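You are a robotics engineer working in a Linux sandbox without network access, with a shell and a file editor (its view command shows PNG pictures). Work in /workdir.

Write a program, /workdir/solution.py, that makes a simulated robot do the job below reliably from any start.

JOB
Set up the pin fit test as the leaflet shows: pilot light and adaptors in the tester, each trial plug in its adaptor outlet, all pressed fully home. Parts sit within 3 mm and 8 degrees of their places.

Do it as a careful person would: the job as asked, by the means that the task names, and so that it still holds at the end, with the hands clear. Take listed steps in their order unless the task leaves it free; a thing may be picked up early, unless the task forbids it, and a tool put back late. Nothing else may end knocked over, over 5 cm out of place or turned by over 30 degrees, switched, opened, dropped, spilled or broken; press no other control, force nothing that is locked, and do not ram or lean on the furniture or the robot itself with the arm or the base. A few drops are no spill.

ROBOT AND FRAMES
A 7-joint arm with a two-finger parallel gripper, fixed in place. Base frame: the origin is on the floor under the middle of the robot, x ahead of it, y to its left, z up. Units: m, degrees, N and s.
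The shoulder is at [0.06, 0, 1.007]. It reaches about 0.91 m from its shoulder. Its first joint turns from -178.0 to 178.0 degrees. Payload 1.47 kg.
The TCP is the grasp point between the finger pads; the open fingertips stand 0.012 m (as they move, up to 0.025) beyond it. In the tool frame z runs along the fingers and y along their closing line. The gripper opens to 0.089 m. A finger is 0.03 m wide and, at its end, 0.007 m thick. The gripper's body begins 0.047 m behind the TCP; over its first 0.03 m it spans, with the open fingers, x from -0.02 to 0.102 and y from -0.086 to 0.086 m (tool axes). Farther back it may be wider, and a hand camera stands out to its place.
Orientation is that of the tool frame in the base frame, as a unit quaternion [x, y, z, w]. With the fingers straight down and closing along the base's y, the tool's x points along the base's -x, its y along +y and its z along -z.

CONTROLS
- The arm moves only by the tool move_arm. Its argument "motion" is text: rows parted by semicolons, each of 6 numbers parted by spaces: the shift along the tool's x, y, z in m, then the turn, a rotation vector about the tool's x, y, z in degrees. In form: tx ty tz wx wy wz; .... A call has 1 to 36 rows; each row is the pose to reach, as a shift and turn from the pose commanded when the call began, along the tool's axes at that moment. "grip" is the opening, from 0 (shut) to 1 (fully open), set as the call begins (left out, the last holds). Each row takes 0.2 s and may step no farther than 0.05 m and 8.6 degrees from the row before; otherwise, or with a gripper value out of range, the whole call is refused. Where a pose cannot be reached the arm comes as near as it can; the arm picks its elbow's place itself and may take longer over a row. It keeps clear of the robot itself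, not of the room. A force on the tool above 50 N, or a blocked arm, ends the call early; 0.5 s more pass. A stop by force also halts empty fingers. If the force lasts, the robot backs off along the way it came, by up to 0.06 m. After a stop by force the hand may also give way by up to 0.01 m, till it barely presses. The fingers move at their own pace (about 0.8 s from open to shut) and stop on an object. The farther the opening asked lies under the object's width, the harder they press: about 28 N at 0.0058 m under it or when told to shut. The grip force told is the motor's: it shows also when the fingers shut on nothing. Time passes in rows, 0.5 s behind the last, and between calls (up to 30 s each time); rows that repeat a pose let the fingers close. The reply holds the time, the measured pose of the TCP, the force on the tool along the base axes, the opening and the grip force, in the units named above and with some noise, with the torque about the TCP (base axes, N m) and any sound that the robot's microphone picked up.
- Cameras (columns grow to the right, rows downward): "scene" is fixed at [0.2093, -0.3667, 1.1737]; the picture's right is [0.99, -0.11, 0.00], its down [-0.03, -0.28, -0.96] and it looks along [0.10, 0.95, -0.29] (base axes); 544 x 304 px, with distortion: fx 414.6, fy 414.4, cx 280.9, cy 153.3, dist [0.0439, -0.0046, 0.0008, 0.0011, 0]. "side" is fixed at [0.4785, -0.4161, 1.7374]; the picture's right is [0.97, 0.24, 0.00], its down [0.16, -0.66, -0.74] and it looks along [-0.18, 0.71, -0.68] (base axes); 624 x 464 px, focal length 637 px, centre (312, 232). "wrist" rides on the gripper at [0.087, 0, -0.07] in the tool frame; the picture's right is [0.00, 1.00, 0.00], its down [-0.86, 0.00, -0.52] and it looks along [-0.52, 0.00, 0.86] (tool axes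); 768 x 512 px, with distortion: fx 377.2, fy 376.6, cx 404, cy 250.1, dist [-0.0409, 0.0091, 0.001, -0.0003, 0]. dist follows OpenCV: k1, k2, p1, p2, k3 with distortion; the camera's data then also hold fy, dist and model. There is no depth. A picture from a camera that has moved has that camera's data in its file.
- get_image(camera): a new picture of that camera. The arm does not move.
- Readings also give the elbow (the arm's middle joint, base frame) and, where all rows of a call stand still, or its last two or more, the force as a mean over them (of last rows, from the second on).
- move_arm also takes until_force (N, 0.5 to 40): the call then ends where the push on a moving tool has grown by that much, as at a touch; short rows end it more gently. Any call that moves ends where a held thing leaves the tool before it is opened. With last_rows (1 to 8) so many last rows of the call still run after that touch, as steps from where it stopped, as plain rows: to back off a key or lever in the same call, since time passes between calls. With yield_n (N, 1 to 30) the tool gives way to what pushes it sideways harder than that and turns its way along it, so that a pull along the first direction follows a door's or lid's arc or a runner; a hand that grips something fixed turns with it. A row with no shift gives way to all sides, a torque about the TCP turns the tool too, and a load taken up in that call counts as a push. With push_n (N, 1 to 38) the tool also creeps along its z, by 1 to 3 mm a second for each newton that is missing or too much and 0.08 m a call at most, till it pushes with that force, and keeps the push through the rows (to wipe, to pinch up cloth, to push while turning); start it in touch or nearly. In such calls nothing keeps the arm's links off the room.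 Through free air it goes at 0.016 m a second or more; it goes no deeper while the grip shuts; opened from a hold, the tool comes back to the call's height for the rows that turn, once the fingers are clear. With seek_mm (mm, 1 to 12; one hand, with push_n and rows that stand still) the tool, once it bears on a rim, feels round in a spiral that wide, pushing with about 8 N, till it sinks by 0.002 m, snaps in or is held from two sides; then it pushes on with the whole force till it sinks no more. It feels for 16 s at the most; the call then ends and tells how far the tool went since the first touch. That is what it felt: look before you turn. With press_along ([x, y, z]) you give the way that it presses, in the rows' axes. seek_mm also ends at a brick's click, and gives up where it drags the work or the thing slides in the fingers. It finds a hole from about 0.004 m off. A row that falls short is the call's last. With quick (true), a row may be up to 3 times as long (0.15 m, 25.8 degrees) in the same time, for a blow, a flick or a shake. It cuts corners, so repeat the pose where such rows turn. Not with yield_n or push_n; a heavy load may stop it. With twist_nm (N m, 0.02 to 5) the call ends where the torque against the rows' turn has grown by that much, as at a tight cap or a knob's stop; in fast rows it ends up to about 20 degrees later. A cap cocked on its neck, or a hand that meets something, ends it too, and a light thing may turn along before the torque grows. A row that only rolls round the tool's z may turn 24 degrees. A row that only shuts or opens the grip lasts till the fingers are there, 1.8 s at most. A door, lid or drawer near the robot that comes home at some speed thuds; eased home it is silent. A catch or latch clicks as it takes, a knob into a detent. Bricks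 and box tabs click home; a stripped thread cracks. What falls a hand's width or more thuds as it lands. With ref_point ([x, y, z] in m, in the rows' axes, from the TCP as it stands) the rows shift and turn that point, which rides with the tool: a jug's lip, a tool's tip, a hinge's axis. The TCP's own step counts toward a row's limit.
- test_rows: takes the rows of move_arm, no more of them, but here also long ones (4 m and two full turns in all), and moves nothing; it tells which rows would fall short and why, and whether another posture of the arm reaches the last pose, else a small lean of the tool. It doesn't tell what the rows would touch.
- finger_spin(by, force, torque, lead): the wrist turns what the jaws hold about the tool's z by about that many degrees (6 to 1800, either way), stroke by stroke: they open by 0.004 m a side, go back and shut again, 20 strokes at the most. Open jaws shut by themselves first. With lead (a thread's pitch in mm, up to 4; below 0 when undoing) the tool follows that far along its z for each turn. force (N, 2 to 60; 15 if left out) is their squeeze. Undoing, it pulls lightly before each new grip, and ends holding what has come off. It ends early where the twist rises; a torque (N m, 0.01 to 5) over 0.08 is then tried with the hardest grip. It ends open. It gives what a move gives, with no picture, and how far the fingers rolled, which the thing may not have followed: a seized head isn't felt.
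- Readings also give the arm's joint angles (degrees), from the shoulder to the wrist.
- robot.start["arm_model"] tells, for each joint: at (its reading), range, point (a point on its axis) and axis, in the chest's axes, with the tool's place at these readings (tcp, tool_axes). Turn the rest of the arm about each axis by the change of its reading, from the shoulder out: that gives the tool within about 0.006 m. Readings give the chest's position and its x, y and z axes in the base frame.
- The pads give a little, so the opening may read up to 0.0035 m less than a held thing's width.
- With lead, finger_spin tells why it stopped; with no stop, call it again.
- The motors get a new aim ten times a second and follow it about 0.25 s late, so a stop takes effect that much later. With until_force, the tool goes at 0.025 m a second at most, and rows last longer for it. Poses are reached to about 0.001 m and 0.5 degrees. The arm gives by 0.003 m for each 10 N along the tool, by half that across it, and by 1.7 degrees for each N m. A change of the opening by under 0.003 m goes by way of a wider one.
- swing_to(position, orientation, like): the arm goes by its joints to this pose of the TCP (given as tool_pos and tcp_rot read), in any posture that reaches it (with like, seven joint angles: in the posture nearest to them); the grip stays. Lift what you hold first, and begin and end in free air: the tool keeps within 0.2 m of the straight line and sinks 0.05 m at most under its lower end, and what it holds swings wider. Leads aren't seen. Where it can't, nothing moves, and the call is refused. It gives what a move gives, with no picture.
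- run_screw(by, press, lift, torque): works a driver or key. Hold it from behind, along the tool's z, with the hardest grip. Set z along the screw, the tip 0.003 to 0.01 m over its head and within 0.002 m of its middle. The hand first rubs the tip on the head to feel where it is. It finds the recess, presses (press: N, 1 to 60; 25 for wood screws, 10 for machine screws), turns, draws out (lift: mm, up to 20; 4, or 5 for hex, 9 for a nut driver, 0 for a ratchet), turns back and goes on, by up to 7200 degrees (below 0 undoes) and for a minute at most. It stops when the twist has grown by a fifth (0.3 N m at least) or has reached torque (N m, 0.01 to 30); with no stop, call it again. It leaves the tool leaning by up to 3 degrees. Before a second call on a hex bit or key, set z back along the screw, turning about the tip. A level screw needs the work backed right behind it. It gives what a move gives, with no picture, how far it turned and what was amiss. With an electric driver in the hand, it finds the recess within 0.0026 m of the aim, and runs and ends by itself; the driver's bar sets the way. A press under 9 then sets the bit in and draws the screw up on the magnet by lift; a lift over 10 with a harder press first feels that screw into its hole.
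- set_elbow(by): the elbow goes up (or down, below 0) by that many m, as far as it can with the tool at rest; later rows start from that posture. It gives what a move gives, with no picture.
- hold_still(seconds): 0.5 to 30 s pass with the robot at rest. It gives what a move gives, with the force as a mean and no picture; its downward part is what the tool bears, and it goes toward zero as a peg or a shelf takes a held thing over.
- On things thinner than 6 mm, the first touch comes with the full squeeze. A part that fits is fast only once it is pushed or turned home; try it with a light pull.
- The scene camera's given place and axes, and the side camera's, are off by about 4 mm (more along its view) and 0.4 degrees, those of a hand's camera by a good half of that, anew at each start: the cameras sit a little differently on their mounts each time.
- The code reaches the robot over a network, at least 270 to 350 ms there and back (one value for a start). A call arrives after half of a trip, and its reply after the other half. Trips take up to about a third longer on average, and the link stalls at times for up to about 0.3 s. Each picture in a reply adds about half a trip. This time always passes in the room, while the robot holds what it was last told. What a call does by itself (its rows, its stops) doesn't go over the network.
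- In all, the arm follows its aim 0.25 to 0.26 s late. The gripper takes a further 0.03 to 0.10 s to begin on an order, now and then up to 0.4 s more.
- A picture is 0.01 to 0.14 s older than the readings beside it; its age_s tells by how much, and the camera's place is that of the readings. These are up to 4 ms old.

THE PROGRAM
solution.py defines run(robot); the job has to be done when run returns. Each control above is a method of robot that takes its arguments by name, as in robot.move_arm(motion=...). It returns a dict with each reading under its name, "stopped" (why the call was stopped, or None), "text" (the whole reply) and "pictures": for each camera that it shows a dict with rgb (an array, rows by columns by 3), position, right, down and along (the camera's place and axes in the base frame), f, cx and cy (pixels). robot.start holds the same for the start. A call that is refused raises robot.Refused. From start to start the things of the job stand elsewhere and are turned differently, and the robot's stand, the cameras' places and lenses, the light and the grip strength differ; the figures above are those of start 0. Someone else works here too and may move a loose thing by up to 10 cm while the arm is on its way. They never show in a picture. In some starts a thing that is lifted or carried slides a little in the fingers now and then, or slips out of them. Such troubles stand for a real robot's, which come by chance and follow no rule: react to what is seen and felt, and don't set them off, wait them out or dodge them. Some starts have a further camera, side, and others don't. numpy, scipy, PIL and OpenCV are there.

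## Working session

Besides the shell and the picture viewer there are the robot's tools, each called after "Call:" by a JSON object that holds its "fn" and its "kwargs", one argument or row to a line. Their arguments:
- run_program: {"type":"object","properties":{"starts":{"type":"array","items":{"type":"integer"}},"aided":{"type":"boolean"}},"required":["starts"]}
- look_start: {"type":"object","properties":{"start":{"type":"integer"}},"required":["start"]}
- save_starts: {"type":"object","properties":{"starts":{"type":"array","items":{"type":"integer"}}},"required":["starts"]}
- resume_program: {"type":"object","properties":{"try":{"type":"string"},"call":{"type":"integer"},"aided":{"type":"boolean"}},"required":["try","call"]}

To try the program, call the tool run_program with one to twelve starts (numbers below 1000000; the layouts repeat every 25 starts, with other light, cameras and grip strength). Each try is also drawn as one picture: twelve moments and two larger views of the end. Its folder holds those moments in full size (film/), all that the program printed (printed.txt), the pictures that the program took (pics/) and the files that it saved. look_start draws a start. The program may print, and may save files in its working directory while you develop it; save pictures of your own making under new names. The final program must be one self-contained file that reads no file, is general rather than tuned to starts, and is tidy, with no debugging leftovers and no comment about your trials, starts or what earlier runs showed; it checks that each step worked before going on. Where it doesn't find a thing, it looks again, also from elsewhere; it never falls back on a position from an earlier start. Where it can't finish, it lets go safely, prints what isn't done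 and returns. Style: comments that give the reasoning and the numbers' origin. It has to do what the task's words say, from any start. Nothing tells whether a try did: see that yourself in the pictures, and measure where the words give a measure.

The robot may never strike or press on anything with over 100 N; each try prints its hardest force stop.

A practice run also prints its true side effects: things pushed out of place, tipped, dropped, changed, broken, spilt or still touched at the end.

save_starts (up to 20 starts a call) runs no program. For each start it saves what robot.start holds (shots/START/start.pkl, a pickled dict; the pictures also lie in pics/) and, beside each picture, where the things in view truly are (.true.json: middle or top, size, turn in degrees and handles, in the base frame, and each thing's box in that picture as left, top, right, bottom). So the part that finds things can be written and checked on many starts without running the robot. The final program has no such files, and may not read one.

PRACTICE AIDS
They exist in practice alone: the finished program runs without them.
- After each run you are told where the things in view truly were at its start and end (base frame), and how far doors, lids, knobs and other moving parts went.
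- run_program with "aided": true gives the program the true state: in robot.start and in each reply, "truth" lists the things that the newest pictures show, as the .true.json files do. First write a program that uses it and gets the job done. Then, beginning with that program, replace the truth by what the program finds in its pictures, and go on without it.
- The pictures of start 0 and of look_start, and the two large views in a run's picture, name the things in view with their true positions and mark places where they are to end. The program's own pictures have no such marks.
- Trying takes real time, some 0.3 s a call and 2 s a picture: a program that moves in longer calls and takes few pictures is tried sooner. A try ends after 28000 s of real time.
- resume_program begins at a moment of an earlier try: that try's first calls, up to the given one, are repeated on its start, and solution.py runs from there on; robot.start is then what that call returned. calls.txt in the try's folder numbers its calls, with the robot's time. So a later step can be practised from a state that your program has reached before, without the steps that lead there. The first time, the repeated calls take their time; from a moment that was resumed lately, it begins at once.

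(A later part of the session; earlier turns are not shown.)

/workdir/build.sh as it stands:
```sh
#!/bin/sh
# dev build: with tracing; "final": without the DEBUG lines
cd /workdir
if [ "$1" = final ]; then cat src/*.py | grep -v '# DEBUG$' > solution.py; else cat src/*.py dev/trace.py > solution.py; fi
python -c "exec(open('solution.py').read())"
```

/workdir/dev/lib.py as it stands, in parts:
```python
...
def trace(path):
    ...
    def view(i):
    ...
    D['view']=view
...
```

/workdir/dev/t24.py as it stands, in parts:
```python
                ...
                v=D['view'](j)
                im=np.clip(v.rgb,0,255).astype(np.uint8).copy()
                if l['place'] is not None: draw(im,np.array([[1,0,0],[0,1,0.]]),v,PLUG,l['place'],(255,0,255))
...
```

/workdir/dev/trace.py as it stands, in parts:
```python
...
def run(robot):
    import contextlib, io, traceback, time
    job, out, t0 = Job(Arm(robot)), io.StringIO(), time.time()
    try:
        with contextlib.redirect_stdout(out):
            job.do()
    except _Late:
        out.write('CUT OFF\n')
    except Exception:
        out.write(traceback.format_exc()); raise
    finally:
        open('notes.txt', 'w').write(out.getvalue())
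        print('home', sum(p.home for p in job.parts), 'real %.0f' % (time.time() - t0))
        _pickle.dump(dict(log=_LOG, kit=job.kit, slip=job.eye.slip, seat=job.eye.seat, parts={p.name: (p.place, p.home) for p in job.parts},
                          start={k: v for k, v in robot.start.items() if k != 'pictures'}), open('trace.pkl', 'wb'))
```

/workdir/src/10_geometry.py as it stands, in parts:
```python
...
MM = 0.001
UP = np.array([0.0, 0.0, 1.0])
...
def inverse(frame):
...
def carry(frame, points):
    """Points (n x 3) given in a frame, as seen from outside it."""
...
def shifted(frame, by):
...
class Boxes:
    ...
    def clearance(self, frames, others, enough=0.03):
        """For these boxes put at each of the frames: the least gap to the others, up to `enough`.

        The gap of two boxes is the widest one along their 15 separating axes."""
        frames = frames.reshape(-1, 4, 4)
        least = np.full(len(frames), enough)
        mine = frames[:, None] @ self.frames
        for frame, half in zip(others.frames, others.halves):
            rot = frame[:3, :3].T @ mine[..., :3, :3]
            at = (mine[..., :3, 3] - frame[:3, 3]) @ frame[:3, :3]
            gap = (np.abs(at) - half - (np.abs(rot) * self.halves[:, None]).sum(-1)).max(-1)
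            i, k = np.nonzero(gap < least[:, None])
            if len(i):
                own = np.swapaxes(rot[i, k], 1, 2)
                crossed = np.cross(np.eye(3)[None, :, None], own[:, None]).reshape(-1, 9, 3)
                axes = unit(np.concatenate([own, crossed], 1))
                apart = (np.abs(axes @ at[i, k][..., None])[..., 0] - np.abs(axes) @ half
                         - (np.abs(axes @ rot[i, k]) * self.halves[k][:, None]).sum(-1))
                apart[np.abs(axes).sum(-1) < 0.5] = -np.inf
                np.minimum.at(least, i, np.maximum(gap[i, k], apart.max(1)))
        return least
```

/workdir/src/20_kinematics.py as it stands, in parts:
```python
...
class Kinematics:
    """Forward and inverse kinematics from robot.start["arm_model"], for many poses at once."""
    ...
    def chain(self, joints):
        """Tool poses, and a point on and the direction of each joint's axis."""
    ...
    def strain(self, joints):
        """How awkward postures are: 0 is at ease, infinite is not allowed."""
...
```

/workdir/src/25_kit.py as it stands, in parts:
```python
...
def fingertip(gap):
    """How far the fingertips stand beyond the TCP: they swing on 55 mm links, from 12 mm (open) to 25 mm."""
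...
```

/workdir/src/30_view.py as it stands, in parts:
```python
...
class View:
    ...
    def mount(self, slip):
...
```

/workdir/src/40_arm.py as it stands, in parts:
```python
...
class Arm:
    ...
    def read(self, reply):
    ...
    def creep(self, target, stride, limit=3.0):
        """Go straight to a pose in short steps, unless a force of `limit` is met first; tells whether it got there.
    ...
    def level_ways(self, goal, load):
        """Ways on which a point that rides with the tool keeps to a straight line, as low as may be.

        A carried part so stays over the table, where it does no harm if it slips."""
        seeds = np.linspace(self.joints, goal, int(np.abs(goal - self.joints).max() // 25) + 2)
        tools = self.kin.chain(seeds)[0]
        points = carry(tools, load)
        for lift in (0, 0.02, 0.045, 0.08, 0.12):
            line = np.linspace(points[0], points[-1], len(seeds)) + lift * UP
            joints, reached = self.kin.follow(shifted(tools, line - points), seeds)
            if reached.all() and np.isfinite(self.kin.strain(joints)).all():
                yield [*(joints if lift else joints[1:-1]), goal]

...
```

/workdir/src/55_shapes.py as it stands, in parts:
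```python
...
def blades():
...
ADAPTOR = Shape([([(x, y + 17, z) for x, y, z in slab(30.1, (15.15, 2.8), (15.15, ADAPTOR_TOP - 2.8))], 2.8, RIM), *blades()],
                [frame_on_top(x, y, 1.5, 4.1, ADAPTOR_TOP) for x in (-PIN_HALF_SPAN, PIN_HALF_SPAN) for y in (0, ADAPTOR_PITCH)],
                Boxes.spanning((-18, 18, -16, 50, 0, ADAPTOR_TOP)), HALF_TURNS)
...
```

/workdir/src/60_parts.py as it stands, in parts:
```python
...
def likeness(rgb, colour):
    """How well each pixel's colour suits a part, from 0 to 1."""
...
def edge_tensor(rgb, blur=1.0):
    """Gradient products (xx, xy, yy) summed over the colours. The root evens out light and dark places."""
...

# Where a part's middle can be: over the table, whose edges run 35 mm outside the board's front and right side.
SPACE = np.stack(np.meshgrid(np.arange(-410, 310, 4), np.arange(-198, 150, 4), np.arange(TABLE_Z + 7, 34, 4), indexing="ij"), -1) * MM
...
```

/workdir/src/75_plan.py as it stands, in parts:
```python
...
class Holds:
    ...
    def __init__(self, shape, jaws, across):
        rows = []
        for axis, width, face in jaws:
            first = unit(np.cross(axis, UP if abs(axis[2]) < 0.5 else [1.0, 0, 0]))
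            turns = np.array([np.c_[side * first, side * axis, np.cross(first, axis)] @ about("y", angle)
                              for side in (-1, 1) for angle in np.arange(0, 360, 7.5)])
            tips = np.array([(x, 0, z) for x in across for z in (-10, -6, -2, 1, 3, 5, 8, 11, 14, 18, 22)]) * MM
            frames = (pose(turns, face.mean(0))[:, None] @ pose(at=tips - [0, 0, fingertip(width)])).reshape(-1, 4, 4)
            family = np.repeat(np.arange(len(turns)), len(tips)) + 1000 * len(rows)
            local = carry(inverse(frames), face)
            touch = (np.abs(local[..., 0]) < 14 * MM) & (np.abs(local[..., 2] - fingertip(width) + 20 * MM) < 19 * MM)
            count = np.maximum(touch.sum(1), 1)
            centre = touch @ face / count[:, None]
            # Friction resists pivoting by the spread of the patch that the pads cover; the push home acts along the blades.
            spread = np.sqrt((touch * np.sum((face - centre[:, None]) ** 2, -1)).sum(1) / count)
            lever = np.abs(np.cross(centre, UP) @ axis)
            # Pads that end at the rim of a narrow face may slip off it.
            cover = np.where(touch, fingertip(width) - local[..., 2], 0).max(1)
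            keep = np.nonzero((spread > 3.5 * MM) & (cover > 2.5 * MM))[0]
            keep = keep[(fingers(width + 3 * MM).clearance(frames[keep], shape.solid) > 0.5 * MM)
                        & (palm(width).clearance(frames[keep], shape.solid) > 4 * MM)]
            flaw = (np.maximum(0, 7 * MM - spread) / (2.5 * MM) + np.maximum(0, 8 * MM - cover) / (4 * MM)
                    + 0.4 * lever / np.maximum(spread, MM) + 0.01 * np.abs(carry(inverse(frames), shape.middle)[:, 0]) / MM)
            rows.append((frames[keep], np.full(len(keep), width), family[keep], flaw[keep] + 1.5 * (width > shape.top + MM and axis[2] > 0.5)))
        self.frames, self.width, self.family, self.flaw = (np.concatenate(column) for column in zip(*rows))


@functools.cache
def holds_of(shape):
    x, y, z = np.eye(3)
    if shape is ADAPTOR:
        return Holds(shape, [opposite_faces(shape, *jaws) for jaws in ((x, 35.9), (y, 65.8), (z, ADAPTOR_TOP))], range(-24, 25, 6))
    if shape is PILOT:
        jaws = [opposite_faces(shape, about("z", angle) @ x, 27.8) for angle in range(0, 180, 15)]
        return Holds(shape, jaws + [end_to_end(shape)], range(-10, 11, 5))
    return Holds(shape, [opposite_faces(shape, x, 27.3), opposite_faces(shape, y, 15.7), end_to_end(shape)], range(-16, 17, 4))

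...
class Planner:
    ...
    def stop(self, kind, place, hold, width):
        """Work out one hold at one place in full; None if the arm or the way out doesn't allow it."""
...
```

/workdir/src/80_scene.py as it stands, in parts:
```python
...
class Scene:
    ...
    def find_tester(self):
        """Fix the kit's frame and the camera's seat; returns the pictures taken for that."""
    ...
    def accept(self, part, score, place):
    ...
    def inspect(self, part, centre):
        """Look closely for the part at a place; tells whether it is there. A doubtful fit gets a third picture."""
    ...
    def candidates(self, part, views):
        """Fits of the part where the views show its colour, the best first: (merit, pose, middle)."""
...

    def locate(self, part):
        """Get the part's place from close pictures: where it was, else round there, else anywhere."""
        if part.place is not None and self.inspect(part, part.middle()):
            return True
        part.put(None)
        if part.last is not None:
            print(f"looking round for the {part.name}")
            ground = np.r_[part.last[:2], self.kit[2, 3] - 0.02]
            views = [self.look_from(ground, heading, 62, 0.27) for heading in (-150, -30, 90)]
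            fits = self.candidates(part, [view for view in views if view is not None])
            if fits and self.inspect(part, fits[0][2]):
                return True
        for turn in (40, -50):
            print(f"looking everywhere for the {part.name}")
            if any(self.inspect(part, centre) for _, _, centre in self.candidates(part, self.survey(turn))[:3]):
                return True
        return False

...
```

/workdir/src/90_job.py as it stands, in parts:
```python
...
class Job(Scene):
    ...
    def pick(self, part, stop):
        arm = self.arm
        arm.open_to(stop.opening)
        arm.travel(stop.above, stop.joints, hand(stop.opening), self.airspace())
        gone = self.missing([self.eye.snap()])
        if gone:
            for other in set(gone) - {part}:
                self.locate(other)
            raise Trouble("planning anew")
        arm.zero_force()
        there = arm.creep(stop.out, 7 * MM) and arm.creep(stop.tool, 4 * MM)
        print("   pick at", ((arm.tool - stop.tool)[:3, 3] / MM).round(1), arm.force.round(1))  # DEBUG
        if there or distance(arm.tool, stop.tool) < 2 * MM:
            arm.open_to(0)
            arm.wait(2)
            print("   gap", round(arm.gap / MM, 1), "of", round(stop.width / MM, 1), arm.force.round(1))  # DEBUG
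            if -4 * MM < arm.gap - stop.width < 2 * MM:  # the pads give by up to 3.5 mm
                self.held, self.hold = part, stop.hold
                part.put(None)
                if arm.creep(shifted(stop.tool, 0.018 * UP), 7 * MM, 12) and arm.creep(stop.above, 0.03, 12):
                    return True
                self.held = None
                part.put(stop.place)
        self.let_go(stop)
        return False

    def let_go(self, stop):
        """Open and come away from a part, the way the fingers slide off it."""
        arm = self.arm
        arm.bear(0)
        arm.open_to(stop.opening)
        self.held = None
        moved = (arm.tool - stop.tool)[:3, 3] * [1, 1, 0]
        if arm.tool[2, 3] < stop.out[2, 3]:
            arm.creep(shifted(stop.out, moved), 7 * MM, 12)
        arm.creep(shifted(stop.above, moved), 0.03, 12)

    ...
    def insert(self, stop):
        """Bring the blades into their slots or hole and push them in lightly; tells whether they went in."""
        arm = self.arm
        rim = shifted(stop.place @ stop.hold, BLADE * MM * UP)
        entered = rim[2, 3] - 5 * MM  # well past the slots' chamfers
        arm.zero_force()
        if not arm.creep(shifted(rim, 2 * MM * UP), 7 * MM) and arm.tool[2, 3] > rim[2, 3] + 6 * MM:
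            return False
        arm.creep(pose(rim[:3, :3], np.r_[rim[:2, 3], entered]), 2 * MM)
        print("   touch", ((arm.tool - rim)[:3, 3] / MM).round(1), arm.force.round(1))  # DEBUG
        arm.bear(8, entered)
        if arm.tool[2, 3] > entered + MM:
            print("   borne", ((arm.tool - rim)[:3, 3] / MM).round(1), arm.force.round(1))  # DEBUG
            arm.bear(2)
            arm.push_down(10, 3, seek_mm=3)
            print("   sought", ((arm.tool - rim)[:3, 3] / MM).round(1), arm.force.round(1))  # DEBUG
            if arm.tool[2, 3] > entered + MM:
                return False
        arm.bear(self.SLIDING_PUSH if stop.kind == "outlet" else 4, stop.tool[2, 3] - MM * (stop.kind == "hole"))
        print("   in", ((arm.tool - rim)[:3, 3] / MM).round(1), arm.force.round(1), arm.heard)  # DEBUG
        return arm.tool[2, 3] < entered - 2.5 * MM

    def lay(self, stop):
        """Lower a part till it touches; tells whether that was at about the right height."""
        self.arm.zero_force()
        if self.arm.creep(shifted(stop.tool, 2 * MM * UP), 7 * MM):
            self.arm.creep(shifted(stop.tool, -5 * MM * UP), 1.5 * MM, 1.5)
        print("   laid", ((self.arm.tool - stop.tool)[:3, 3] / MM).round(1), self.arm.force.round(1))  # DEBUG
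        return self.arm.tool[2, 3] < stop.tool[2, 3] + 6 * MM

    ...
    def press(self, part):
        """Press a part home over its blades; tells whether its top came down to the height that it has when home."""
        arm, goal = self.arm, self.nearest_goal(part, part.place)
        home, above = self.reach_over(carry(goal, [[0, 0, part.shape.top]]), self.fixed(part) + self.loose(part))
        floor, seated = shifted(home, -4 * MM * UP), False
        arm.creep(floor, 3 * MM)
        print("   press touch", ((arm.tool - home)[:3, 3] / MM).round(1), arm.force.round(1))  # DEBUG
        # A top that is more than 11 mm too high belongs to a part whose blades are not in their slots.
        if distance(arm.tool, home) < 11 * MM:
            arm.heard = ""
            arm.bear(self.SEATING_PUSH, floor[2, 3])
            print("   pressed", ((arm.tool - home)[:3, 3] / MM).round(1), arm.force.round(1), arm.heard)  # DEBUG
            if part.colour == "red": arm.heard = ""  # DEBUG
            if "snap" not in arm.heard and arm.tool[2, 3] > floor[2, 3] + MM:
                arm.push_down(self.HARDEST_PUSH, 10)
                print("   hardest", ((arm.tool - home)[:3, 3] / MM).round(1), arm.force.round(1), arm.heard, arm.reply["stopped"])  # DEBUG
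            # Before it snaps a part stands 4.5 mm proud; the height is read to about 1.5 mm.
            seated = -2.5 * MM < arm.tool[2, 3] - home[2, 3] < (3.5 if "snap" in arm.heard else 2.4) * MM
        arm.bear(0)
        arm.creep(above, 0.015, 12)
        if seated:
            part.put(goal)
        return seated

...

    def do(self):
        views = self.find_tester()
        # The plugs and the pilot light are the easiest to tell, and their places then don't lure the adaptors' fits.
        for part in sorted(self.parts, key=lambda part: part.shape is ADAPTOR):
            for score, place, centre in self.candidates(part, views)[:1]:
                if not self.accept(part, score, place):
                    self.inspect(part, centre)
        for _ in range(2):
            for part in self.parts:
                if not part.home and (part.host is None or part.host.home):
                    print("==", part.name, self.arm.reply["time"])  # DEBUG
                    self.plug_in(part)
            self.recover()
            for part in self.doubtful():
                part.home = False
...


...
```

```bash
cd /workdir && ls -la --time-style=full-iso runs/014_start1 runs/014_start14 runs/014_start5 | cut -c20-; ls runs/014_start1/pics | wc -l; ls runs/014_start14/pics | wc -l;  export OMP_NUM_THREADS=1 OPENBLAS_NUM_THREADS=1; cat > dev/t25.py <<'E'
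exec(open('/workdir/dev/lib.py').read())
for run in sys.argv[1:]:
    D=trace('/workdir/runs/'+run); L=[l for l in D['log'] if l['tag']=='call']
    t=np.array([l['time'] for l in L]); dt=np.diff(t,prepend=0)
    kind=np.array(['swing' if 'like' in l['args'] else 'rows' for l in L])
    for k in ('swing','rows'):
        d=dt[kind==k]; print(run,k,len(d),d.sum().round(),np.percentile(d,[10,50,90,99]).round(2), 'over3',d[d>3].sum().round(),(d>3).sum())
E
python dev/t25.py 014_start5 014_start9 013_start4
```

```text
 agent   4096 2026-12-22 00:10:34.442977050 +0000 .
 agent   4096 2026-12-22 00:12:02.490981585 +0000 ..
 agent   4096 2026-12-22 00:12:19.938982484 +0000 .link
 agent   4096 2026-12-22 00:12:19.878982481 +0000 pics
 agent      0 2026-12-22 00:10:34.142977035 +0000 printed.txt
 agent 112010 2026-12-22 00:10:32.734049547 +0000 solution.py



 agent   4096 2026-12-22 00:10:34.378977047 +0000 .
 agent   4096 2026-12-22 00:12:02.490981585 +0000 ..
 agent   4096 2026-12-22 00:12:15.334982247 +0000 .link
 agent   4096 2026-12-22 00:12:15.302982245 +0000 pics
 agent      0 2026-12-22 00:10:34.122977034 +0000 printed.txt
 agent 112010 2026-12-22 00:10:32.684451050 +0000 solution.py



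 agent    4096 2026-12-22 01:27:40.267215310 +0000 .
 agent    4096 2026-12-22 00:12:02.490981585 +0000 ..
 agent   19990 1970-01-01 00:00:00.000000000 +0000 calls.txt
 agent    4096 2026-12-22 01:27:39.847215288 +0000 film
 agent 1715421 1970-01-01 00:00:00.000000000 +0000 film.png
 agent    4364 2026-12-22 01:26:25.087018856 +0000 notes.txt
 agent    4096 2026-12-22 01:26:24.391211402 +0000 pics
 agent      17 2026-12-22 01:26:25.087018856 +0000 printed.txt
 agent  112010 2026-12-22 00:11:13.883101525 +0000 solution.py
 agent 9206912 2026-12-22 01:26:25.111211439 +0000 trace.pkl
30
30
014_start5 swing 541 1187.0 [1.8 1.9 3.  5.6] over3 227.0 53
014_start5 rows 341 877.0 [1.9  2.4  2.6  9.26] over3 138.0 19
014_start9 swing 564 1306.0 [1.8  1.9  3.1  6.25] over3 317.0 58
014_start9 rows 347 885.0 [1.8  2.4  2.7  8.56] over3 143.0 20
013_start4 swing 578 942.0 [1.   1.1  2.83 5.82] over3 209.0 42
013_start4 rows 409 671.0 [1.  1.6 1.7 7.8] over3 81.0 8
```

```bash
cd /workdir && export OMP_NUM_THREADS=1 OPENBLAS_NUM_THREADS=1; grep -n "\.maps\|evidence(\|\.rgb" src/*.py | cut -c1-170; cat > dev/t31.py <<'E'
exec(open('/workdir/dev/lib.py').read())
for run in sys.argv[1:]:
    D=trace('/workdir/runs/'+run); L=D['log']; kin=Kinematics(D['start'])
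    for i,l in enumerate(L):
        if l['tag']=='refused':
            q0=l['before'][1]; q1=np.array(l['args']['like']); T=kin.chain(np.linspace(q0,q1,9))[0][:,:3,3]
            print(run,i,q0.round(),q1.round(),'bow %.0f sink %.0f'%(np.linalg.norm(T-np.linspace(T[0],T[-1],9),axis=1).max()/MM,(min(T[0,2],T[-1,2])-T[:,2].min())/MM),l['why'][14:200])
E
python dev/t31.py 014_start5 014_start15 013_start2 013_start7
```

```text
src/30_view.py:21:        self.rgb = np.asarray(picture["rgb"], np.float32)
src/30_view.py:26:        self.clear = np.ones(self.rgb.shape[:2], np.float32)  # 0 where the fingers are in the way
src/30_view.py:27:        self.maps = {}
src/50_tester.py:7:    return sample(view.rgb, pixels), view.sees(pixels)
src/50_tester.py:81:    profile = sample(view.rgb, pixels[:, None] + places[:, None] * normal[:, None])[..., 0]
src/50_tester.py:84:    inside, outside = sample(view.rgb, found - 2.5 * normal), sample(view.rgb, found + 2.5 * normal)
src/60_parts.py:35:def evidence(view, colour):
src/60_parts.py:37:    if "edges" not in view.maps:
src/60_parts.py:38:        view.maps["edges"] = edge_tensor(view.rgb)
src/60_parts.py:39:    if colour not in view.maps:
src/60_parts.py:40:        view.maps[colour] = likeness(cv2.GaussianBlur(view.rgb, (0, 0), 0.7), colour)
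src/60_parts.py:41:    return np.dstack([view.maps["edges"], view.maps[colour]])
src/60_parts.py:55:    if "cells" not in view.maps:
src/60_parts.py:60:        view.maps["cells"] = pixels[seen], (view.focal[0] / ((points[seen] - view.eye) @ view.frame[:3, 2])).astype(np.float32), seen
src/60_parts.py:61:    pixels, scale, seen = view.maps["cells"]
src/60_parts.py:65:    like = evidence(view, colour)[..., 3]
src/60_parts.py:68:        grey = cv2.medianBlur(np.clip(view.rgb.mean(-1), 0, 255).astype(np.uint8), 5)
src/60_parts.py:182:    profile = sample(evidence(view, colour), pixels[..., None, :] + (places / MM)[:, None] * step[..., None, :])
src/60_parts.py:231:        like = sample(evidence(view, colour), pixels)[..., 3]
src/70_eye.py:40:        view, mean = views[0], np.mean([view.rgb.mean(-1) for view in views], 0, dtype=np.float32)
014_start5 756 [ 98.  28. -39. 115.  26.  -3.  77.] [109.  37. -42. 110.  98. -17.   1.] bow 23 sink 0 it found no way there; nothing moved
014_start15 752 [ 86.  -4. -31. 148.   2.  -8. -29.] [103.   2. -34. 147.  70. -27. -73.] bow 26 sink 0 it found no way there; nothing moved
014_start15 754 [ 82.  -8. -31. 147. -16.  -3. -14.] [106.   1. -37. 147.  48. -24. -44.] bow 24 sink 0 it found no way there; nothing moved
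014_start15 757 [ 93. -10. -32. 141.  30.  -6. -46.] [107.  -6. -38. 137.  83. -17. -82.] bow 14 sink 0 it found no way there; nothing moved
014_start15 940 [ 40.  -3.   0. 148.  21.   2. -59.] [ 25.   3.   1. 152. -34. -24.  -4.] bow 26 sink 0 it found no way there; nothing moved
```

```bash
cd /workdir && export OMP_NUM_THREADS=1 OPENBLAS_NUM_THREADS=1 && python - <<'E'
def sub(p,a,b):
    s=open(p).read(); assert s.count(a)==1,(p,a,s.count(a)); open(p,'w').write(s.replace(a,b))
sub('src/40_arm.py','''            if reached.all() and np.isfinite(self.kin.strain(joints)).all():
''','''            # With joint 6 near zero a small shift can whirl the wrist round; such ways are left out.
            if reached.all() and np.isfinite(self.kin.strain(joints)).all() and np.abs(joints - seeds)[:, 4].max() < 25:
''')
V='src/30_view.py'
sub(V,'''        self.rgb = np.asarray(picture["rgb"], np.float32)
''','''        self.raw = np.asarray(picture["rgb"], np.uint8)
''')
sub(V,'''np.ones(self.rgb.shape[:2], np.float32)''','''np.ones(self.raw.shape[:2], np.float32)''')
sub(V,'''        self.maps = {}
        self.mount(np.eye(4))
''','''        self.cells = None                                     # see votes
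        self.mount(np.eye(4))

    @property
    def rgb(self):
        return self.raw.astype(np.float32)
''')
P='src/60_parts.py'
s=open(P).read()
old=s[s.index('def evidence(view, colour):'):s.index('# Where a part')]
sub(P,old,'''def tint(view, colour):
    return likeness(cv2.GaussianBlur(view.rgb, (0, 0), 0.7), colour)


@functools.lru_cache(5)
def evidence(view, colour):
    """A view's edge tensor and likeness to a colour, as one four-channel image."""
    return np.dstack([edge_tensor(view.rgb), tint(view, colour)])


''')
sub(P,'''    if "cells" not in view.maps:''','''    if view.cells is None:''')
sub(P,'''        view.maps["cells"] = pixels[seen]''','''        view.cells = pixels[seen]''')
sub(P,'''= view.maps["cells"]''','''= view.cells''')
sub(P,'''like = evidence(view, colour)[..., 3]''','''like = tint(view, colour)''')
sub('src/10_geometry.py','''        frames = frames.reshape(-1, 4, 4)
        least''','''        frames = frames.reshape(-1, 4, 4)
        if len(frames) > 1000:  # in batches, to save memory
            return np.concatenate([self.clearance(frames[i:i + 1000], others, enough) for i in range(0, len(frames), 1000)])
        least''')
L='src/75_plan.py'
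s=open(L).read()
old=s[s.index('            local = carry(inverse(frames), face)'):s.index('            keep = np.nonzero((spread')]
sub(L,old,'''            patches = [self.patch(batch, face, width) for batch in np.split(frames, len(turns))]
            centre, spread, cover = (np.concatenate(column) for column in zip(*patches))
            # Friction resists pivoting by the patch's spread; the push home acts along the blades.
            lever = np.abs(np.cross(centre, UP) @ axis)
            # Pads that end at the rim of a narrow face may slip off it.
''')
sub(L,'''        self.frames, self.width, self.family, self.flaw = (np.concatenate(column) for column in zip(*rows))
''','''        self.frames, self.width, self.family, self.flaw = (np.concatenate(column) for column in zip(*rows))

    @staticmethod
    def patch(frames, face, width):
        """Of the patch of a face that the pads cover: its centre, its spread, and how far it reaches up the pads."""
        local = carry(inverse(frames), face)
        depth = fingertip(width) - local[..., 2]
        touch = (np.abs(local[..., 0]) < 14 * MM) & (depth > MM) & (depth < 39 * MM)
        count = np.maximum(touch.sum(1), 1)
        centre = touch @ face / count[:, None]
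        return centre, np.sqrt((touch * np.sum((face - centre[:, None]) ** 2, -1)).sum(1) / count), np.where(touch, depth, 0).max(1)
''')
E
sed -i "s/np.clip(v.rgb,0,255)/v.raw/" dev/t24.py; python dev/t30.py
```

```text
py 10 MB peak 10 now 0.0
import 121 MB peak 101 now 1.4
views 146 MB peak 146 now 1.5
pilot light 223 MB peak 223 now 7.5
blue plug 265 MB peak 197 now 12.4
green plug 265 MB peak 203 now 16.9
yellow plug 265 MB peak 226 now 19.4
red plug 268 MB peak 226 now 21.4
white adaptor 268 MB peak 231 now 24.8
black adaptor 268 MB peak 252 now 36.0
plan pilot light 268 MB peak 252 now 42.8
plan white adaptor 268 MB peak 252 now 47.7
```

```bash
cd /workdir && python - <<'E'
def sub(p,a,b):
    s=open(p).read(); assert s.count(a)==1,(p,a,s.count(a)); open(p,'w').write(s.replace(a,b))
J='src/90_job.py'
sub(J,'''            if part.colour == "red": arm.heard = ""  # DEBUG
''','')
sub(J,'there = arm.creep(stop.out, 7 * MM) and arm.creep(stop.tool, 4 * MM)','there = arm.creep(stop.out, 14 * MM) and arm.creep(stop.tool, 6 * MM)')
sub(J,'arm.creep(shifted(stop.out, moved), 7 * MM, 12)','arm.creep(shifted(stop.out, moved), 10.5 * MM, 12)')
sub(J,'if not arm.creep(shifted(rim, 2 * MM * UP), 7 * MM) and','if not arm.creep(shifted(rim, 2 * MM * UP), 10 * MM) and')
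sub(J,'if self.arm.creep(shifted(stop.tool, 2 * MM * UP), 7 * MM):','if self.arm.creep(shifted(stop.tool, 3 * MM * UP), 10 * MM):')
sub(J,'''        arm.creep(floor, 3 * MM)
''','''        arm.creep(floor, 4.5 * MM)
''')
s=open(J).read()
old=s[s.index('    def do(self):'):s.index('        for _ in range(2):\n            for part in self.parts:')]
sub(J,old,'''    def do(self):
        self.take_stock(self.find_tester())
''')
sub('src/80_scene.py','''    def locate(self, part):''','''    def take_stock(self, views):
        """The plugs and the pilot light come first: they are the easiest to tell, and then don't lure the adaptors' fits."""
        for part in sorted(self.parts, key=lambda part: part.shape is ADAPTOR):
            for score, place, centre in self.candidates(part, views)[:1]:
                if not self.accept(part, score, place):
                    self.inspect(part, centre)

    def locate(self, part):''')
sub('dev/trace.py',"'real %.0f' % (time.time() - t0))","'real %.0f' % (time.time() - t0), 'MB', __import__('resource').getrusage(0).ru_maxrss // 1024)")
sub('dev/trace.py',"> 2700","> 3000")
E
./build.sh
```

```text
(no output)
```

Call:
{"fn": "run_program", "kwargs": {
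  "starts": [1,3,6,8,10,11,12,13,14,16]
}}

```text
start 1: the program ran to its end; ended at 1491 s after 982 calls; force stops 0; side effects: none; picture: runs/015_start1/film.png
truly, at the start (base frame, m): orange pilot light middle [0.742, 0.008, 0.764], turned 92.0 degrees; white twin adaptor middle [0.454, 0.226, 0.777], turned 121.0 degrees; black twin adaptor middle [0.7, 0.14, 0.785], turned -89.0 degrees; blue trial plug middle [0.329, 0.427, 0.779], turned 138.0 degrees; green trial plug middle [0.493, 0.122, 0.764], turned -55.0 degrees; yellow trial plug middle [0.556, 0.149, 0.77], turned 148.0 degrees; red trial plug middle [0.466, 0.462, 0.77], turned 131.0 degrees; pink plug pack middle [0.256, 0.454, 0.759], turned -45.0 degrees; white sample box left front ear middle [0.153, 0.525, 0.751], turned to -0.0 degrees (shut 90.0, open 0.0); blue fuse pack middle [0.305, 0.504, 0.759], turned -45.0 degrees; white sample box inner wall middle [0.252, 0.557, 0.751], turned to 0.0 degrees (shut 90.0, open 0.0); white sample box wall top middle [0.234, 0.574, 0.751], turned to -0.0 degrees (shut 90.0, open 0.0); white sample box left side middle [0.092, 0.585, 0.751], turned to -0.0 degrees (shut 90.0, open 0.0); white sample box front wall middle [0.217, 0.592, 0.751], turned to -0.0 degrees (shut 90.0, open 0.0); yellow clip pack middle [0.355, 0.553, 0.759], turned -45.0 degrees; white sample box middle [0.158, 0.651, 0.751], turned 45.0 degrees
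truly, at the end (base frame, m): orange pilot light middle [0.588, 0.249, 0.807], turned -45.0 degrees; white twin adaptor middle [0.554, 0.308, 0.804], turned -44.0 degrees; black twin adaptor middle [0.647, 0.215, 0.804], turned -45.0 degrees; blue trial plug middle [0.565, 0.32, 0.839], turned -44.0 degrees; green trial plug middle [0.659, 0.227, 0.839], turned 136.0 degrees; yellow trial plug middle [0.542, 0.296, 0.839], turned 136.0 degrees; red trial plug middle [0.635, 0.203, 0.839], turned -45.0 degrees; pin fit test work board middle [0.566, 0.227, 0.765], turned -45.0 degrees; pin fit tester middle [0.6, 0.261, 0.78], turned -45.0 degrees; pin fit test leaflet middle [0.738, 0.339, 0.883], turned -45.0 degrees; pink plug pack middle [0.256, 0.454, 0.759], turned -45.0 degrees; blue fuse pack middle [0.305, 0.504, 0.759], turned -45.0 degrees
truly, parts that move: white sample box left front ear turns from 90 (shut) to 0 (open) degrees: -0 at the start, -0 to -0 on the way, -0 at the end; white sample box inner wall turns from 90 (shut) to 0 (open) degrees: 0 at the start, 0 to 0 on the way, 0 at the end; white sample box wall top turns from 90 (shut) to 0 (open) degrees: -0 at the start, -0 to -0 on the way, -0 at the end; white sample box left side turns from 90 (shut) to 0 (open) degrees: -0 at the start, -0 to -0 on the way, -0 at the end; white sample box front wall turns from 90 (shut) to 0 (open) degrees: -0 at the start, -0 to -0 on the way, -0 at the end; white sample box right front ear turns from 90 (shut) to 0 (open) degrees: -0 at the start, -0 to -0 on the way, -0 at the end; red wire root turns from -90 (shut) to 90 (open) degrees: -0 at the start, -0 to -0 on the way, -0 at the end
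home 7 real 2672 MB 266

start 3: the program ran to its end; ended at 1698 s after 1064 calls; force stops 0; side effects: none; picture: runs/015_start3/film.png
truly, at the start (base frame, m): orange pilot light middle [0.344, 0.427, 0.774], turned -26.0 degrees; white twin adaptor middle [0.438, 0.36, 0.773], turned 125.0 degrees; black twin adaptor middle [0.564, 0.212, 0.772], turned 140.0 degrees; blue trial plug middle [0.392, 0.711, 0.764], turned 151.0 degrees; green trial plug middle [0.365, 0.508, 0.77], turned 90.0 degrees; yellow trial plug middle [0.66, 0.301, 0.768], turned 40.0 degrees; red trial plug middle [0.263, 0.653, 0.767], turned -70.0 degrees; pin fit test work board middle [0.459, 0.474, 0.765], turned -45.0 degrees; pin fit tester middle [0.493, 0.508, 0.78], turned -45.0 degrees
truly, at the end (base frame, m): orange pilot light middle [0.482, 0.497, 0.807], turned 135.0 degrees; white twin adaptor middle [0.447, 0.555, 0.804], turned -46.0 degrees; black twin adaptor middle [0.541, 0.462, 0.804], turned -45.0 degrees; blue trial plug middle [0.46, 0.567, 0.839], turned 136.0 degrees; green trial plug middle [0.553, 0.474, 0.839], turned 135.0 degrees; yellow trial plug middle [0.435, 0.543, 0.839], turned 135.0 degrees; red trial plug middle [0.529, 0.45, 0.839], turned 135.0 degrees; pin fit tester middle [0.493, 0.508, 0.78], turned -45.0 degrees; pin fit test work board middle [0.459, 0.474, 0.765], turned -45.0 degrees; pin fit test leaflet middle [0.632, 0.587, 0.883], turned -45.0 degrees
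truly, parts that move: white sample box inner wall turns from 90 (shut) to 0 (open) degrees: 0 at the start, 0 to 0 on the way, 0 at the end; white sample box wall top turns from 90 (shut) to 0 (open) degrees: -0 at the start, -0 to -0 on the way, -0 at the end; white sample box left front ear turns from 90 (shut) to 0 (open) degrees: -0 at the start, -0 to -0 on the way, -0 at the end; white sample box front wall turns from 90 (shut) to 0 (open) degrees: -0 at the start, -0 to -0 on the way, -0 at the end; white sample box right front ear turns from 90 (shut) to 0 (open) degrees: -0 at the start, -0 to -0 on the way, -0 at the end; white sample box left side turns from 90 (shut) to 0 (open) degrees: -0 at the start, -0 to -0 on the way, -0 at the end; red wire root turns from -90 (shut) to 90 (open) degrees: -0 at the start, -0 to -0 on the way, -0 at the end
home 7 real 2937 MB 267

start 6: the program ran to its end; ended at 1289 s after 849 calls; force stops 0; side effects: none; picture: runs/015_start6/film.png
truly, at the start (base frame, m): orange pilot light middle [0.305, 0.728, 0.786], turned -51.0 degrees; white twin adaptor middle [0.19, 0.714, 0.766], turned 14.0 degrees; black twin adaptor middle [0.522, 0.252, 0.772], turned 149.0 degrees; blue trial plug middle [0.406, 0.482, 0.77], turned -154.0 degrees; green trial plug middle [0.32, 0.486, 0.77], turned 114.0 degrees; yellow trial plug middle [0.382, 0.384, 0.779], turned -179.0 degrees; red trial plug middle [0.425, 0.343, 0.764], turned -120.0 degrees
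truly, at the end (base frame, m): orange pilot light middle [0.447, 0.532, 0.807], turned 135.0 degrees; white twin adaptor middle [0.412, 0.591, 0.804], turned -45.0 degrees; black twin adaptor middle [0.506, 0.498, 0.804], turned -45.0 degrees; blue trial plug middle [0.424, 0.603, 0.839], turned 135.0 degrees; green trial plug middle [0.518, 0.509, 0.839], turned 134.0 degrees; yellow trial plug middle [0.4, 0.579, 0.839], turned -45.0 degrees; red trial plug middle [0.493, 0.485, 0.839], turned 136.0 degrees; pin fit tester middle [0.458, 0.543, 0.78], turned -45.0 degrees; pin fit test work board middle [0.424, 0.509, 0.765], turned -45.0 degrees; pin fit test leaflet middle [0.597, 0.622, 0.883], turned -45.0 degrees
truly, parts that move: white sample box inner wall turns from 90 (shut) to 0 (open) degrees: 0 at the start, 0 to 0 on the way, 0 at the end; white sample box left front ear turns from 90 (shut) to 0 (open) degrees: -0 at the start, -0 to -0 on the way, -0 at the end; white sample box front wall turns from 90 (shut) to 0 (open) degrees: -0 at the start, -0 to -0 on the way, -0 at the end; white sample box left side turns from 90 (shut) to 0 (open) degrees: -0 at the start, -0 to -0 on the way, -0 at the end; white sample box wall top turns from 90 (shut) to 0 (open) degrees: -0 at the start, -0 to -0 on the way, -0 at the end; white sample box right front ear turns from 90 (shut) to 0 (open) degrees: -0 at the start, -0 to -0 on the way, -0 at the end; red wire root turns from -90 (shut) to 90 (open) degrees: -0 at the start, -0 to -0 on the way, -0 at the end
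home 7 real 2341 MB 267

start 8: the program ran to its end; ended at 1283 s after 876 calls; force stops 0; side effects: none; picture: runs/015_start8/film.png
truly, at the start (base frame, m): orange pilot light middle [0.462, 0.289, 0.786], turned -141.0 degrees; white twin adaptor middle [0.344, 0.611, 0.778], turned 163.0 degrees; black twin adaptor middle [0.582, 0.132, 0.766], turned -55.0 degrees; blue trial plug middle [0.302, 0.472, 0.77], turned 68.0 degrees; green trial plug middle [0.329, 0.371, 0.77], turned 100.0 degrees; yellow trial plug middle [0.626, 0.224, 0.77], turned -29.0 degrees; red trial plug middle [0.437, 0.19, 0.779], turned -13.0 degrees
truly, at the end (base frame, m): orange pilot light middle [0.447, 0.391, 0.807], turned -45.0 degrees; white twin adaptor middle [0.412, 0.45, 0.804], turned -45.0 degrees; black twin adaptor middle [0.506, 0.356, 0.804], turned -45.0 degrees; blue trial plug middle [0.424, 0.461, 0.839], turned 136.0 degrees; green trial plug middle [0.517, 0.368, 0.839], turned 135.0 degrees; yellow trial plug middle [0.4, 0.437, 0.839], turned 136.0 degrees; red trial plug middle [0.493, 0.344, 0.839], turned 135.0 degrees; pin fit tester middle [0.458, 0.402, 0.78], turned -45.0 degrees; pin fit test work board middle [0.424, 0.368, 0.765], turned -45.0 degrees; pin fit test leaflet middle [0.597, 0.481, 0.883], turned -45.0 degrees
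truly, parts that move: white sample box inner wall turns from 90 (shut) to 0 (open) degrees: 0 at the start, 0 to 0 on the way, 0 at the end; white sample box wall top turns from 90 (shut) to 0 (open) degrees: -0 at the start, -0 to -0 on the way, -0 at the end; white sample box left front ear turns from 90 (shut) to 0 (open) degrees: -0 at the start, -0 to -0 on the way, -0 at the end; white sample box front wall turns from 90 (shut) to 0 (open) degrees: -0 at the start, -0 to -0 on the way, -0 at the end; white sample box right front ear turns from 90 (shut) to 0 (open) degrees: -0 at the start, -0 to -0 on the way, -0 at the end; white sample box left side turns from 90 (shut) to 0 (open) degrees: -0 at the start, -0 to -0 on the way, -0 at the end; red wire root turns from -90 (shut) to 90 (open) degrees: -0 at the start, -0 to -0 on the way, -0 at the end; red wire turns from -90 (shut) to 90 (open) degrees: -0 at the start, -0 to -0 on the way, -0 at the end
home 7 real 2326 MB 264

start 10: the program ran to its end; ended at 1325 s after 925 calls; force stops 0; side effects: none; picture: runs/015_start10/film.png
truly, at the start (base frame, m): orange pilot light middle [0.334, 0.352, 0.774], turned 17.0 degrees; white twin adaptor middle [0.14, 0.669, 0.768], turned -74.0 degrees; black twin adaptor middle [0.552, 0.342, 0.786], turned -51.0 degrees; blue trial plug middle [0.213, 0.692, 0.779], turned -37.0 degrees; green trial plug middle [0.604, 0.293, 0.779], turned 128.0 degrees; yellow trial plug middle [0.518, 0.404, 0.776], turned 168.0 degrees; red trial plug middle [0.218, 0.632, 0.77], turned -90.0 degrees; pin fit tester middle [0.423, 0.508, 0.78], turned -45.0 degrees; pin fit test work board middle [0.389, 0.474, 0.765], turned -45.0 degrees
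truly, at the end (base frame, m): orange pilot light middle [0.411, 0.497, 0.807], turned -45.0 degrees; white twin adaptor middle [0.377, 0.556, 0.804], turned -45.0 degrees; black twin adaptor middle [0.47, 0.462, 0.804], turned -45.0 degrees; blue trial plug middle [0.389, 0.567, 0.839], turned -45.0 degrees; green trial plug middle [0.482, 0.474, 0.839], turned 135.0 degrees; yellow trial plug middle [0.365, 0.543, 0.839], turned -45.0 degrees; red trial plug middle [0.458, 0.45, 0.839], turned 135.0 degrees; pin fit tester middle [0.423, 0.508, 0.78], turned -45.0 degrees; pin fit test work board middle [0.389, 0.474, 0.765], turned -45.0 degrees; pin fit test leaflet middle [0.561, 0.587, 0.883], turned -45.0 degrees
truly, parts that move: white sample box inner wall turns from 90 (shut) to 0 (open) degrees: 0 at the start, 0 to 0 on the way, 0 at the end; white sample box wall top turns from 90 (shut) to 0 (open) degrees: -0 at the start, -0 to -0 on the way, -0 at the end; white sample box left front ear turns from 90 (shut) to 0 (open) degrees: -0 at the start, -0 to -0 on the way, -0 at the end; white sample box front wall turns from 90 (shut) to 0 (open) degrees: -0 at the start, -0 to -0 on the way, -0 at the end; white sample box right front ear turns from 90 (shut) to 0 (open) degrees: -0 at the start, -0 to -0 on the way, -0 at the end; white sample box left side turns from 90 (shut) to 0 (open) degrees: -0 at the start, -0 to -0 on the way, -0 at the end
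home 7 real 2594 MB 271

start 11: the program ran to its end; ended at 1302 s after 905 calls; force stops 0; side effects: none; picture: runs/015_start11/film.png
truly, at the start (base frame, m): orange pilot light middle [0.322, 0.41, 0.786], turned 50.0 degrees; white twin adaptor middle [0.143, 0.74, 0.768], turned 160.0 degrees; black twin adaptor middle [0.5, 0.464, 0.777], turned -44.0 degrees; blue trial plug middle [0.215, 0.636, 0.77], turned 35.0 degrees; green trial plug middle [0.427, 0.301, 0.77], turned 40.0 degrees; yellow trial plug middle [0.364, 0.341, 0.766], turned 107.0 degrees; red trial plug middle [0.334, 0.495, 0.787], turned 45.0 degrees
truly, at the end (base frame, m): orange pilot light middle [0.376, 0.532, 0.807], turned -46.0 degrees; white twin adaptor middle [0.342, 0.591, 0.804], turned -45.0 degrees; black twin adaptor middle [0.435, 0.498, 0.804], turned -45.0 degrees; blue trial plug middle [0.354, 0.603, 0.839], turned 135.0 degrees; green trial plug middle [0.447, 0.51, 0.839], turned 135.0 degrees; yellow trial plug middle [0.329, 0.579, 0.839], turned 135.0 degrees; red trial plug middle [0.422, 0.485, 0.839], turned 135.0 degrees; pin fit tester middle [0.387, 0.543, 0.78], turned -45.0 degrees; pin fit test work board middle [0.353, 0.509, 0.765], turned -45.0 degrees; pin fit test leaflet middle [0.526, 0.622, 0.883], turned -45.0 degrees
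truly, parts that move: white sample box inner wall turns from 90 (shut) to 0 (open) degrees: 0 at the start, 0 to 0 on the way, 0 at the end; white sample box left front ear turns from 90 (shut) to 0 (open) degrees: -0 at the start, -0 to -0 on the way, -0 at the end; white sample box wall top turns from 90 (shut) to 0 (open) degrees: -0 at the start, -0 to -0 on the way, -0 at the end; white sample box front wall turns from 90 (shut) to 0 (open) degrees: -0 at the start, -0 to -0 on the way, -0 at the end; white sample box left side turns from 90 (shut) to 0 (open) degrees: -0 at the start, -0 to -0 on the way, -0 at the end; white sample box right front ear turns from 90 (shut) to 0 (open) degrees: -0 at the start, -0 to -0 on the way, -0 at the end; red wire root turns from -90 (shut) to 90 (open) degrees: -0 at the start, -0 to -0 on the way, -0 at the end; red wire turns from -90 (shut) to 90 (open) degrees: -0 at the start, -0 to -0 on the way, -0 at the end
home 7 real 2454 MB 266

start 12: the program ran to its end; ended at 1437 s after 954 calls; force stops 0; side effects: none; picture: runs/015_start12/film.png
truly, at the start (base frame, m): orange pilot light middle [0.587, 0.255, 0.786], turned -146.0 degrees; white twin adaptor middle [0.286, 0.556, 0.781], turned -135.0 degrees; black twin adaptor middle [0.564, 0.395, 0.78], turned -13.0 degrees; blue trial plug middle [0.283, 0.687, 0.77], turned -42.0 degrees; green trial plug middle [0.344, 0.335, 0.779], turned 41.0 degrees; yellow trial plug middle [0.435, 0.379, 0.77], turned 46.0 degrees; red trial plug middle [0.451, 0.256, 0.779], turned -52.0 degrees; pin fit test work board middle [0.424, 0.439, 0.765], turned -45.0 degrees; pin fit tester middle [0.458, 0.473, 0.78], turned -45.0 degrees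; pin fit test leaflet middle [0.622, 0.527, 0.883], turned -46.0 degrees
truly, at the end (base frame, m): orange pilot light middle [0.447, 0.461, 0.807], turned 136.0 degrees; white twin adaptor middle [0.412, 0.52, 0.804], turned -45.0 degrees; black twin adaptor middle [0.506, 0.427, 0.804], turned -45.0 degrees; blue trial plug middle [0.424, 0.532, 0.839], turned 135.0 degrees; green trial plug middle [0.517, 0.438, 0.839], turned -45.0 degrees; yellow trial plug middle [0.4, 0.508, 0.839], turned 135.0 degrees; red trial plug middle [0.493, 0.415, 0.839], turned -45.0 degrees; pin fit tester middle [0.458, 0.473, 0.78], turned -45.0 degrees; pin fit test work board middle [0.424, 0.439, 0.765], turned -45.0 degrees; pin fit test leaflet middle [0.622, 0.527, 0.883], turned -46.0 degrees
truly, parts that move: white sample box inner wall turns from 90 (shut) to 0 (open) degrees: 0 at the start, 0 to 0 on the way, 0 at the end; white sample box wall top turns from 90 (shut) to 0 (open) degrees: -0 at the start, -0 to -0 on the way, -0 at the end; white sample box left front ear turns from 90 (shut) to 0 (open) degrees: -0 at the start, -0 to -0 on the way, -0 at the end; white sample box front wall turns from 90 (shut) to 0 (open) degrees: -0 at the start, -0 to -0 on the way, -0 at the end; white sample box right front ear turns from 90 (shut) to 0 (open) degrees: -0 at the start, -0 to -0 on the way, -0 at the end; white sample box left side turns from 90 (shut) to 0 (open) degrees: -0 at the start, -0 to -0 on the way, -0 at the end
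home 7 real 2613 MB 264

start 13: the program ran to its end; ended at 1402 s after 990 calls; force stops 0; side effects: none; picture: runs/015_start13/film.png
truly, at the start (base frame, m): orange pilot light middle [0.096, 0.532, 0.764], turned -57.0 degrees; white twin adaptor middle [0.342, 0.378, 0.786], turned 149.0 degrees; black twin adaptor middle [0.524, 0.317, 0.785], turned -95.0 degrees; blue trial plug middle [0.249, 0.603, 0.77], turned -31.0 degrees; green trial plug middle [0.348, 0.305, 0.77], turned 86.0 degrees; yellow trial plug middle [0.394, 0.225, 0.764], turned 125.0 degrees; red trial plug middle [0.16, 0.567, 0.762], turned -147.0 degrees; pin fit tester middle [0.423, 0.437, 0.78], turned -45.0 degrees; pin fit test work board middle [0.389, 0.403, 0.765], turned -45.0 degrees; pin fit test leaflet middle [0.561, 0.516, 0.883], turned -45.0 degrees
truly, at the end (base frame, m): orange pilot light middle [0.412, 0.426, 0.807], turned 135.0 degrees; white twin adaptor middle [0.377, 0.485, 0.804], turned -45.0 degrees; black twin adaptor middle [0.47, 0.392, 0.804], turned -45.0 degrees; blue trial plug middle [0.389, 0.497, 0.839], turned 136.0 degrees; green trial plug middle [0.482, 0.403, 0.839], turned 134.0 degrees; yellow trial plug middle [0.365, 0.472, 0.839], turned -44.0 degrees; red trial plug middle [0.458, 0.379, 0.839], turned 135.0 degrees; pin fit tester middle [0.423, 0.437, 0.78], turned -45.0 degrees; pin fit test work board middle [0.389, 0.403, 0.765], turned -45.0 degrees; pin fit test leaflet middle [0.561, 0.516, 0.883], turned -45.0 degrees
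truly, parts that move: white sample box inner wall turns from 90 (shut) to 0 (open) degrees: 0 at the start, 0 to 0 on the way, 0 at the end; white sample box wall top turns from 90 (shut) to 0 (open) degrees: -0 at the start, -0 to -0 on the way, -0 at the end; white sample box left front ear turns from 90 (shut) to 0 (open) degrees: -0 at the start, -0 to -0 on the way, -0 at the end; white sample box front wall turns from 90 (shut) to 0 (open) degrees: -0 at the start, -0 to -0 on the way, -0 at the end; white sample box right front ear turns from 90 (shut) to 0 (open) degrees: -0 at the start, -0 to -0 on the way, -0 at the end; white sample box left side turns from 90 (shut) to 0 (open) degrees: -0 at the start, -0 to -0 on the way, -0 at the end; red wire root turns from -90 (shut) to 90 (open) degrees: -0 at the start, -0 to -0 on the way, -0 at the end
home 7 real 2529 MB 264

start 14: the program ran to its end; ended at 1965 s after 1249 calls; force stops 0; side effects: none; picture: runs/015_start14/film.png
truly, at the start (base frame, m): orange pilot light middle [0.38, 0.447, 0.786], turned -179.0 degrees; white twin adaptor middle [0.268, 0.686, 0.766], turned -25.0 degrees; black twin adaptor middle [0.65, 0.326, 0.784], turned -11.0 degrees; blue trial plug middle [0.355, 0.491, 0.77], turned 141.0 degrees; green trial plug middle [0.489, 0.406, 0.77], turned 46.0 degrees; yellow trial plug middle [0.599, 0.431, 0.77], turned -71.0 degrees; red trial plug middle [0.261, 0.513, 0.765], turned -135.0 degrees; pin fit test work board middle [0.459, 0.474, 0.765], turned -45.0 degrees; pin fit tester middle [0.493, 0.508, 0.78], turned -45.0 degrees; pin fit test leaflet middle [0.648, 0.571, 0.883], turned -45.0 degrees
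truly, at the end (base frame, m): orange pilot light middle [0.482, 0.497, 0.807], turned -46.0 degrees; white twin adaptor middle [0.448, 0.556, 0.804], turned -45.0 degrees; black twin adaptor middle [0.541, 0.462, 0.804], turned -45.0 degrees; blue trial plug middle [0.46, 0.567, 0.839], turned 135.0 degrees; green trial plug middle [0.553, 0.474, 0.839], turned 135.0 degrees; yellow trial plug middle [0.435, 0.543, 0.839], turned 135.0 degrees; red trial plug middle [0.529, 0.45, 0.839], turned 135.0 degrees; pin fit tester middle [0.494, 0.508, 0.78], turned -45.0 degrees; pin fit test work board middle [0.46, 0.474, 0.765], turned -45.0 degrees; pin fit test leaflet middle [0.648, 0.571, 0.883], turned -45.0 degrees
truly, parts that move: white sample box inner wall turns from 90 (shut) to 0 (open) degrees: 0 at the start, 0 to 0 on the way, 0 at the end; white sample box wall top turns from 90 (shut) to 0 (open) degrees: -0 at the start, -0 to -0 on the way, -0 at the end; white sample box front wall turns from 90 (shut) to 0 (open) degrees: -0 at the start, -0 to -0 on the way, -0 at the end; white sample box right front ear turns from 90 (shut) to 0 (open) degrees: -0 at the start, -0 to -0 on the way, -0 at the end; white sample box left side turns from 90 (shut) to 0 (open) degrees: -0 at the start, -0 to -0 on the way, -0 at the end; white sample box left front ear turns from 90 (shut) to 0 (open) degrees: -0 at the start, -0 to -0 on the way, -0 at the end
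home 7 real 3349 MB 265

start 16: the program ran to its end; ended at 1542 s after 1004 calls; force stops 0; side effects: none; picture: runs/015_start16/film.png
truly, at the start (base frame, m): orange pilot light middle [0.285, 0.644, 0.786], turned -99.0 degrees; white twin adaptor middle [0.337, 0.429, 0.78], turned -35.0 degrees; black twin adaptor middle [0.657, 0.258, 0.771], turned 148.0 degrees; blue trial plug middle [0.373, 0.333, 0.779], turned 119.0 degrees; green trial plug middle [0.281, 0.422, 0.779], turned 37.0 degrees; yellow trial plug middle [0.511, 0.322, 0.77], turned -113.0 degrees; red trial plug middle [0.155, 0.542, 0.779], turned 137.0 degrees; pin fit test work board middle [0.424, 0.439, 0.765], turned -45.0 degrees; pin fit tester middle [0.458, 0.473, 0.78], turned -45.0 degrees
truly, at the end (base frame, m): orange pilot light middle [0.447, 0.462, 0.807], turned 135.0 degrees; white twin adaptor middle [0.412, 0.52, 0.804], turned -45.0 degrees; black twin adaptor middle [0.506, 0.427, 0.804], turned -45.0 degrees; blue trial plug middle [0.424, 0.532, 0.839], turned 135.0 degrees; green trial plug middle [0.517, 0.439, 0.839], turned 135.0 degrees; yellow trial plug middle [0.4, 0.508, 0.839], turned 135.0 degrees; red trial plug middle [0.494, 0.415, 0.839], turned -45.0 degrees; pin fit tester middle [0.458, 0.473, 0.78], turned -45.0 degrees; pin fit test work board middle [0.424, 0.439, 0.765], turned -45.0 degrees; pin fit test leaflet middle [0.597, 0.552, 0.883], turned -45.0 degrees
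truly, parts that move: white sample box inner wall turns from 90 (shut) to 0 (open) degrees: 0 at the start, 0 to 0 on the way, 0 at the end; white sample box wall top turns from 90 (shut) to 0 (open) degrees: -0 at the start, -0 to -0 on the way, -0 at the end; white sample box left front ear turns from 90 (shut) to 0 (open) degrees: -0 at the start, -0 to -0 on the way, -0 at the end; white sample box front wall turns from 90 (shut) to 0 (open) degrees: -0 at the start, -0 to -0 on the way, -0 at the end; white sample box right front ear turns from 90 (shut) to 0 (open) degrees: -0 at the start, -0 to -0 on the way, -0 at the end; white sample box left side turns from 90 (shut) to 0 (open) degrees: -0 at the start, -0 to -0 on the way, -0 at the end; red wire root turns from -90 (shut) to 90 (open) degrees: -0 at the start, -0 to -0 on the way, -0 at the end
home 7 real 2692 MB 267
```

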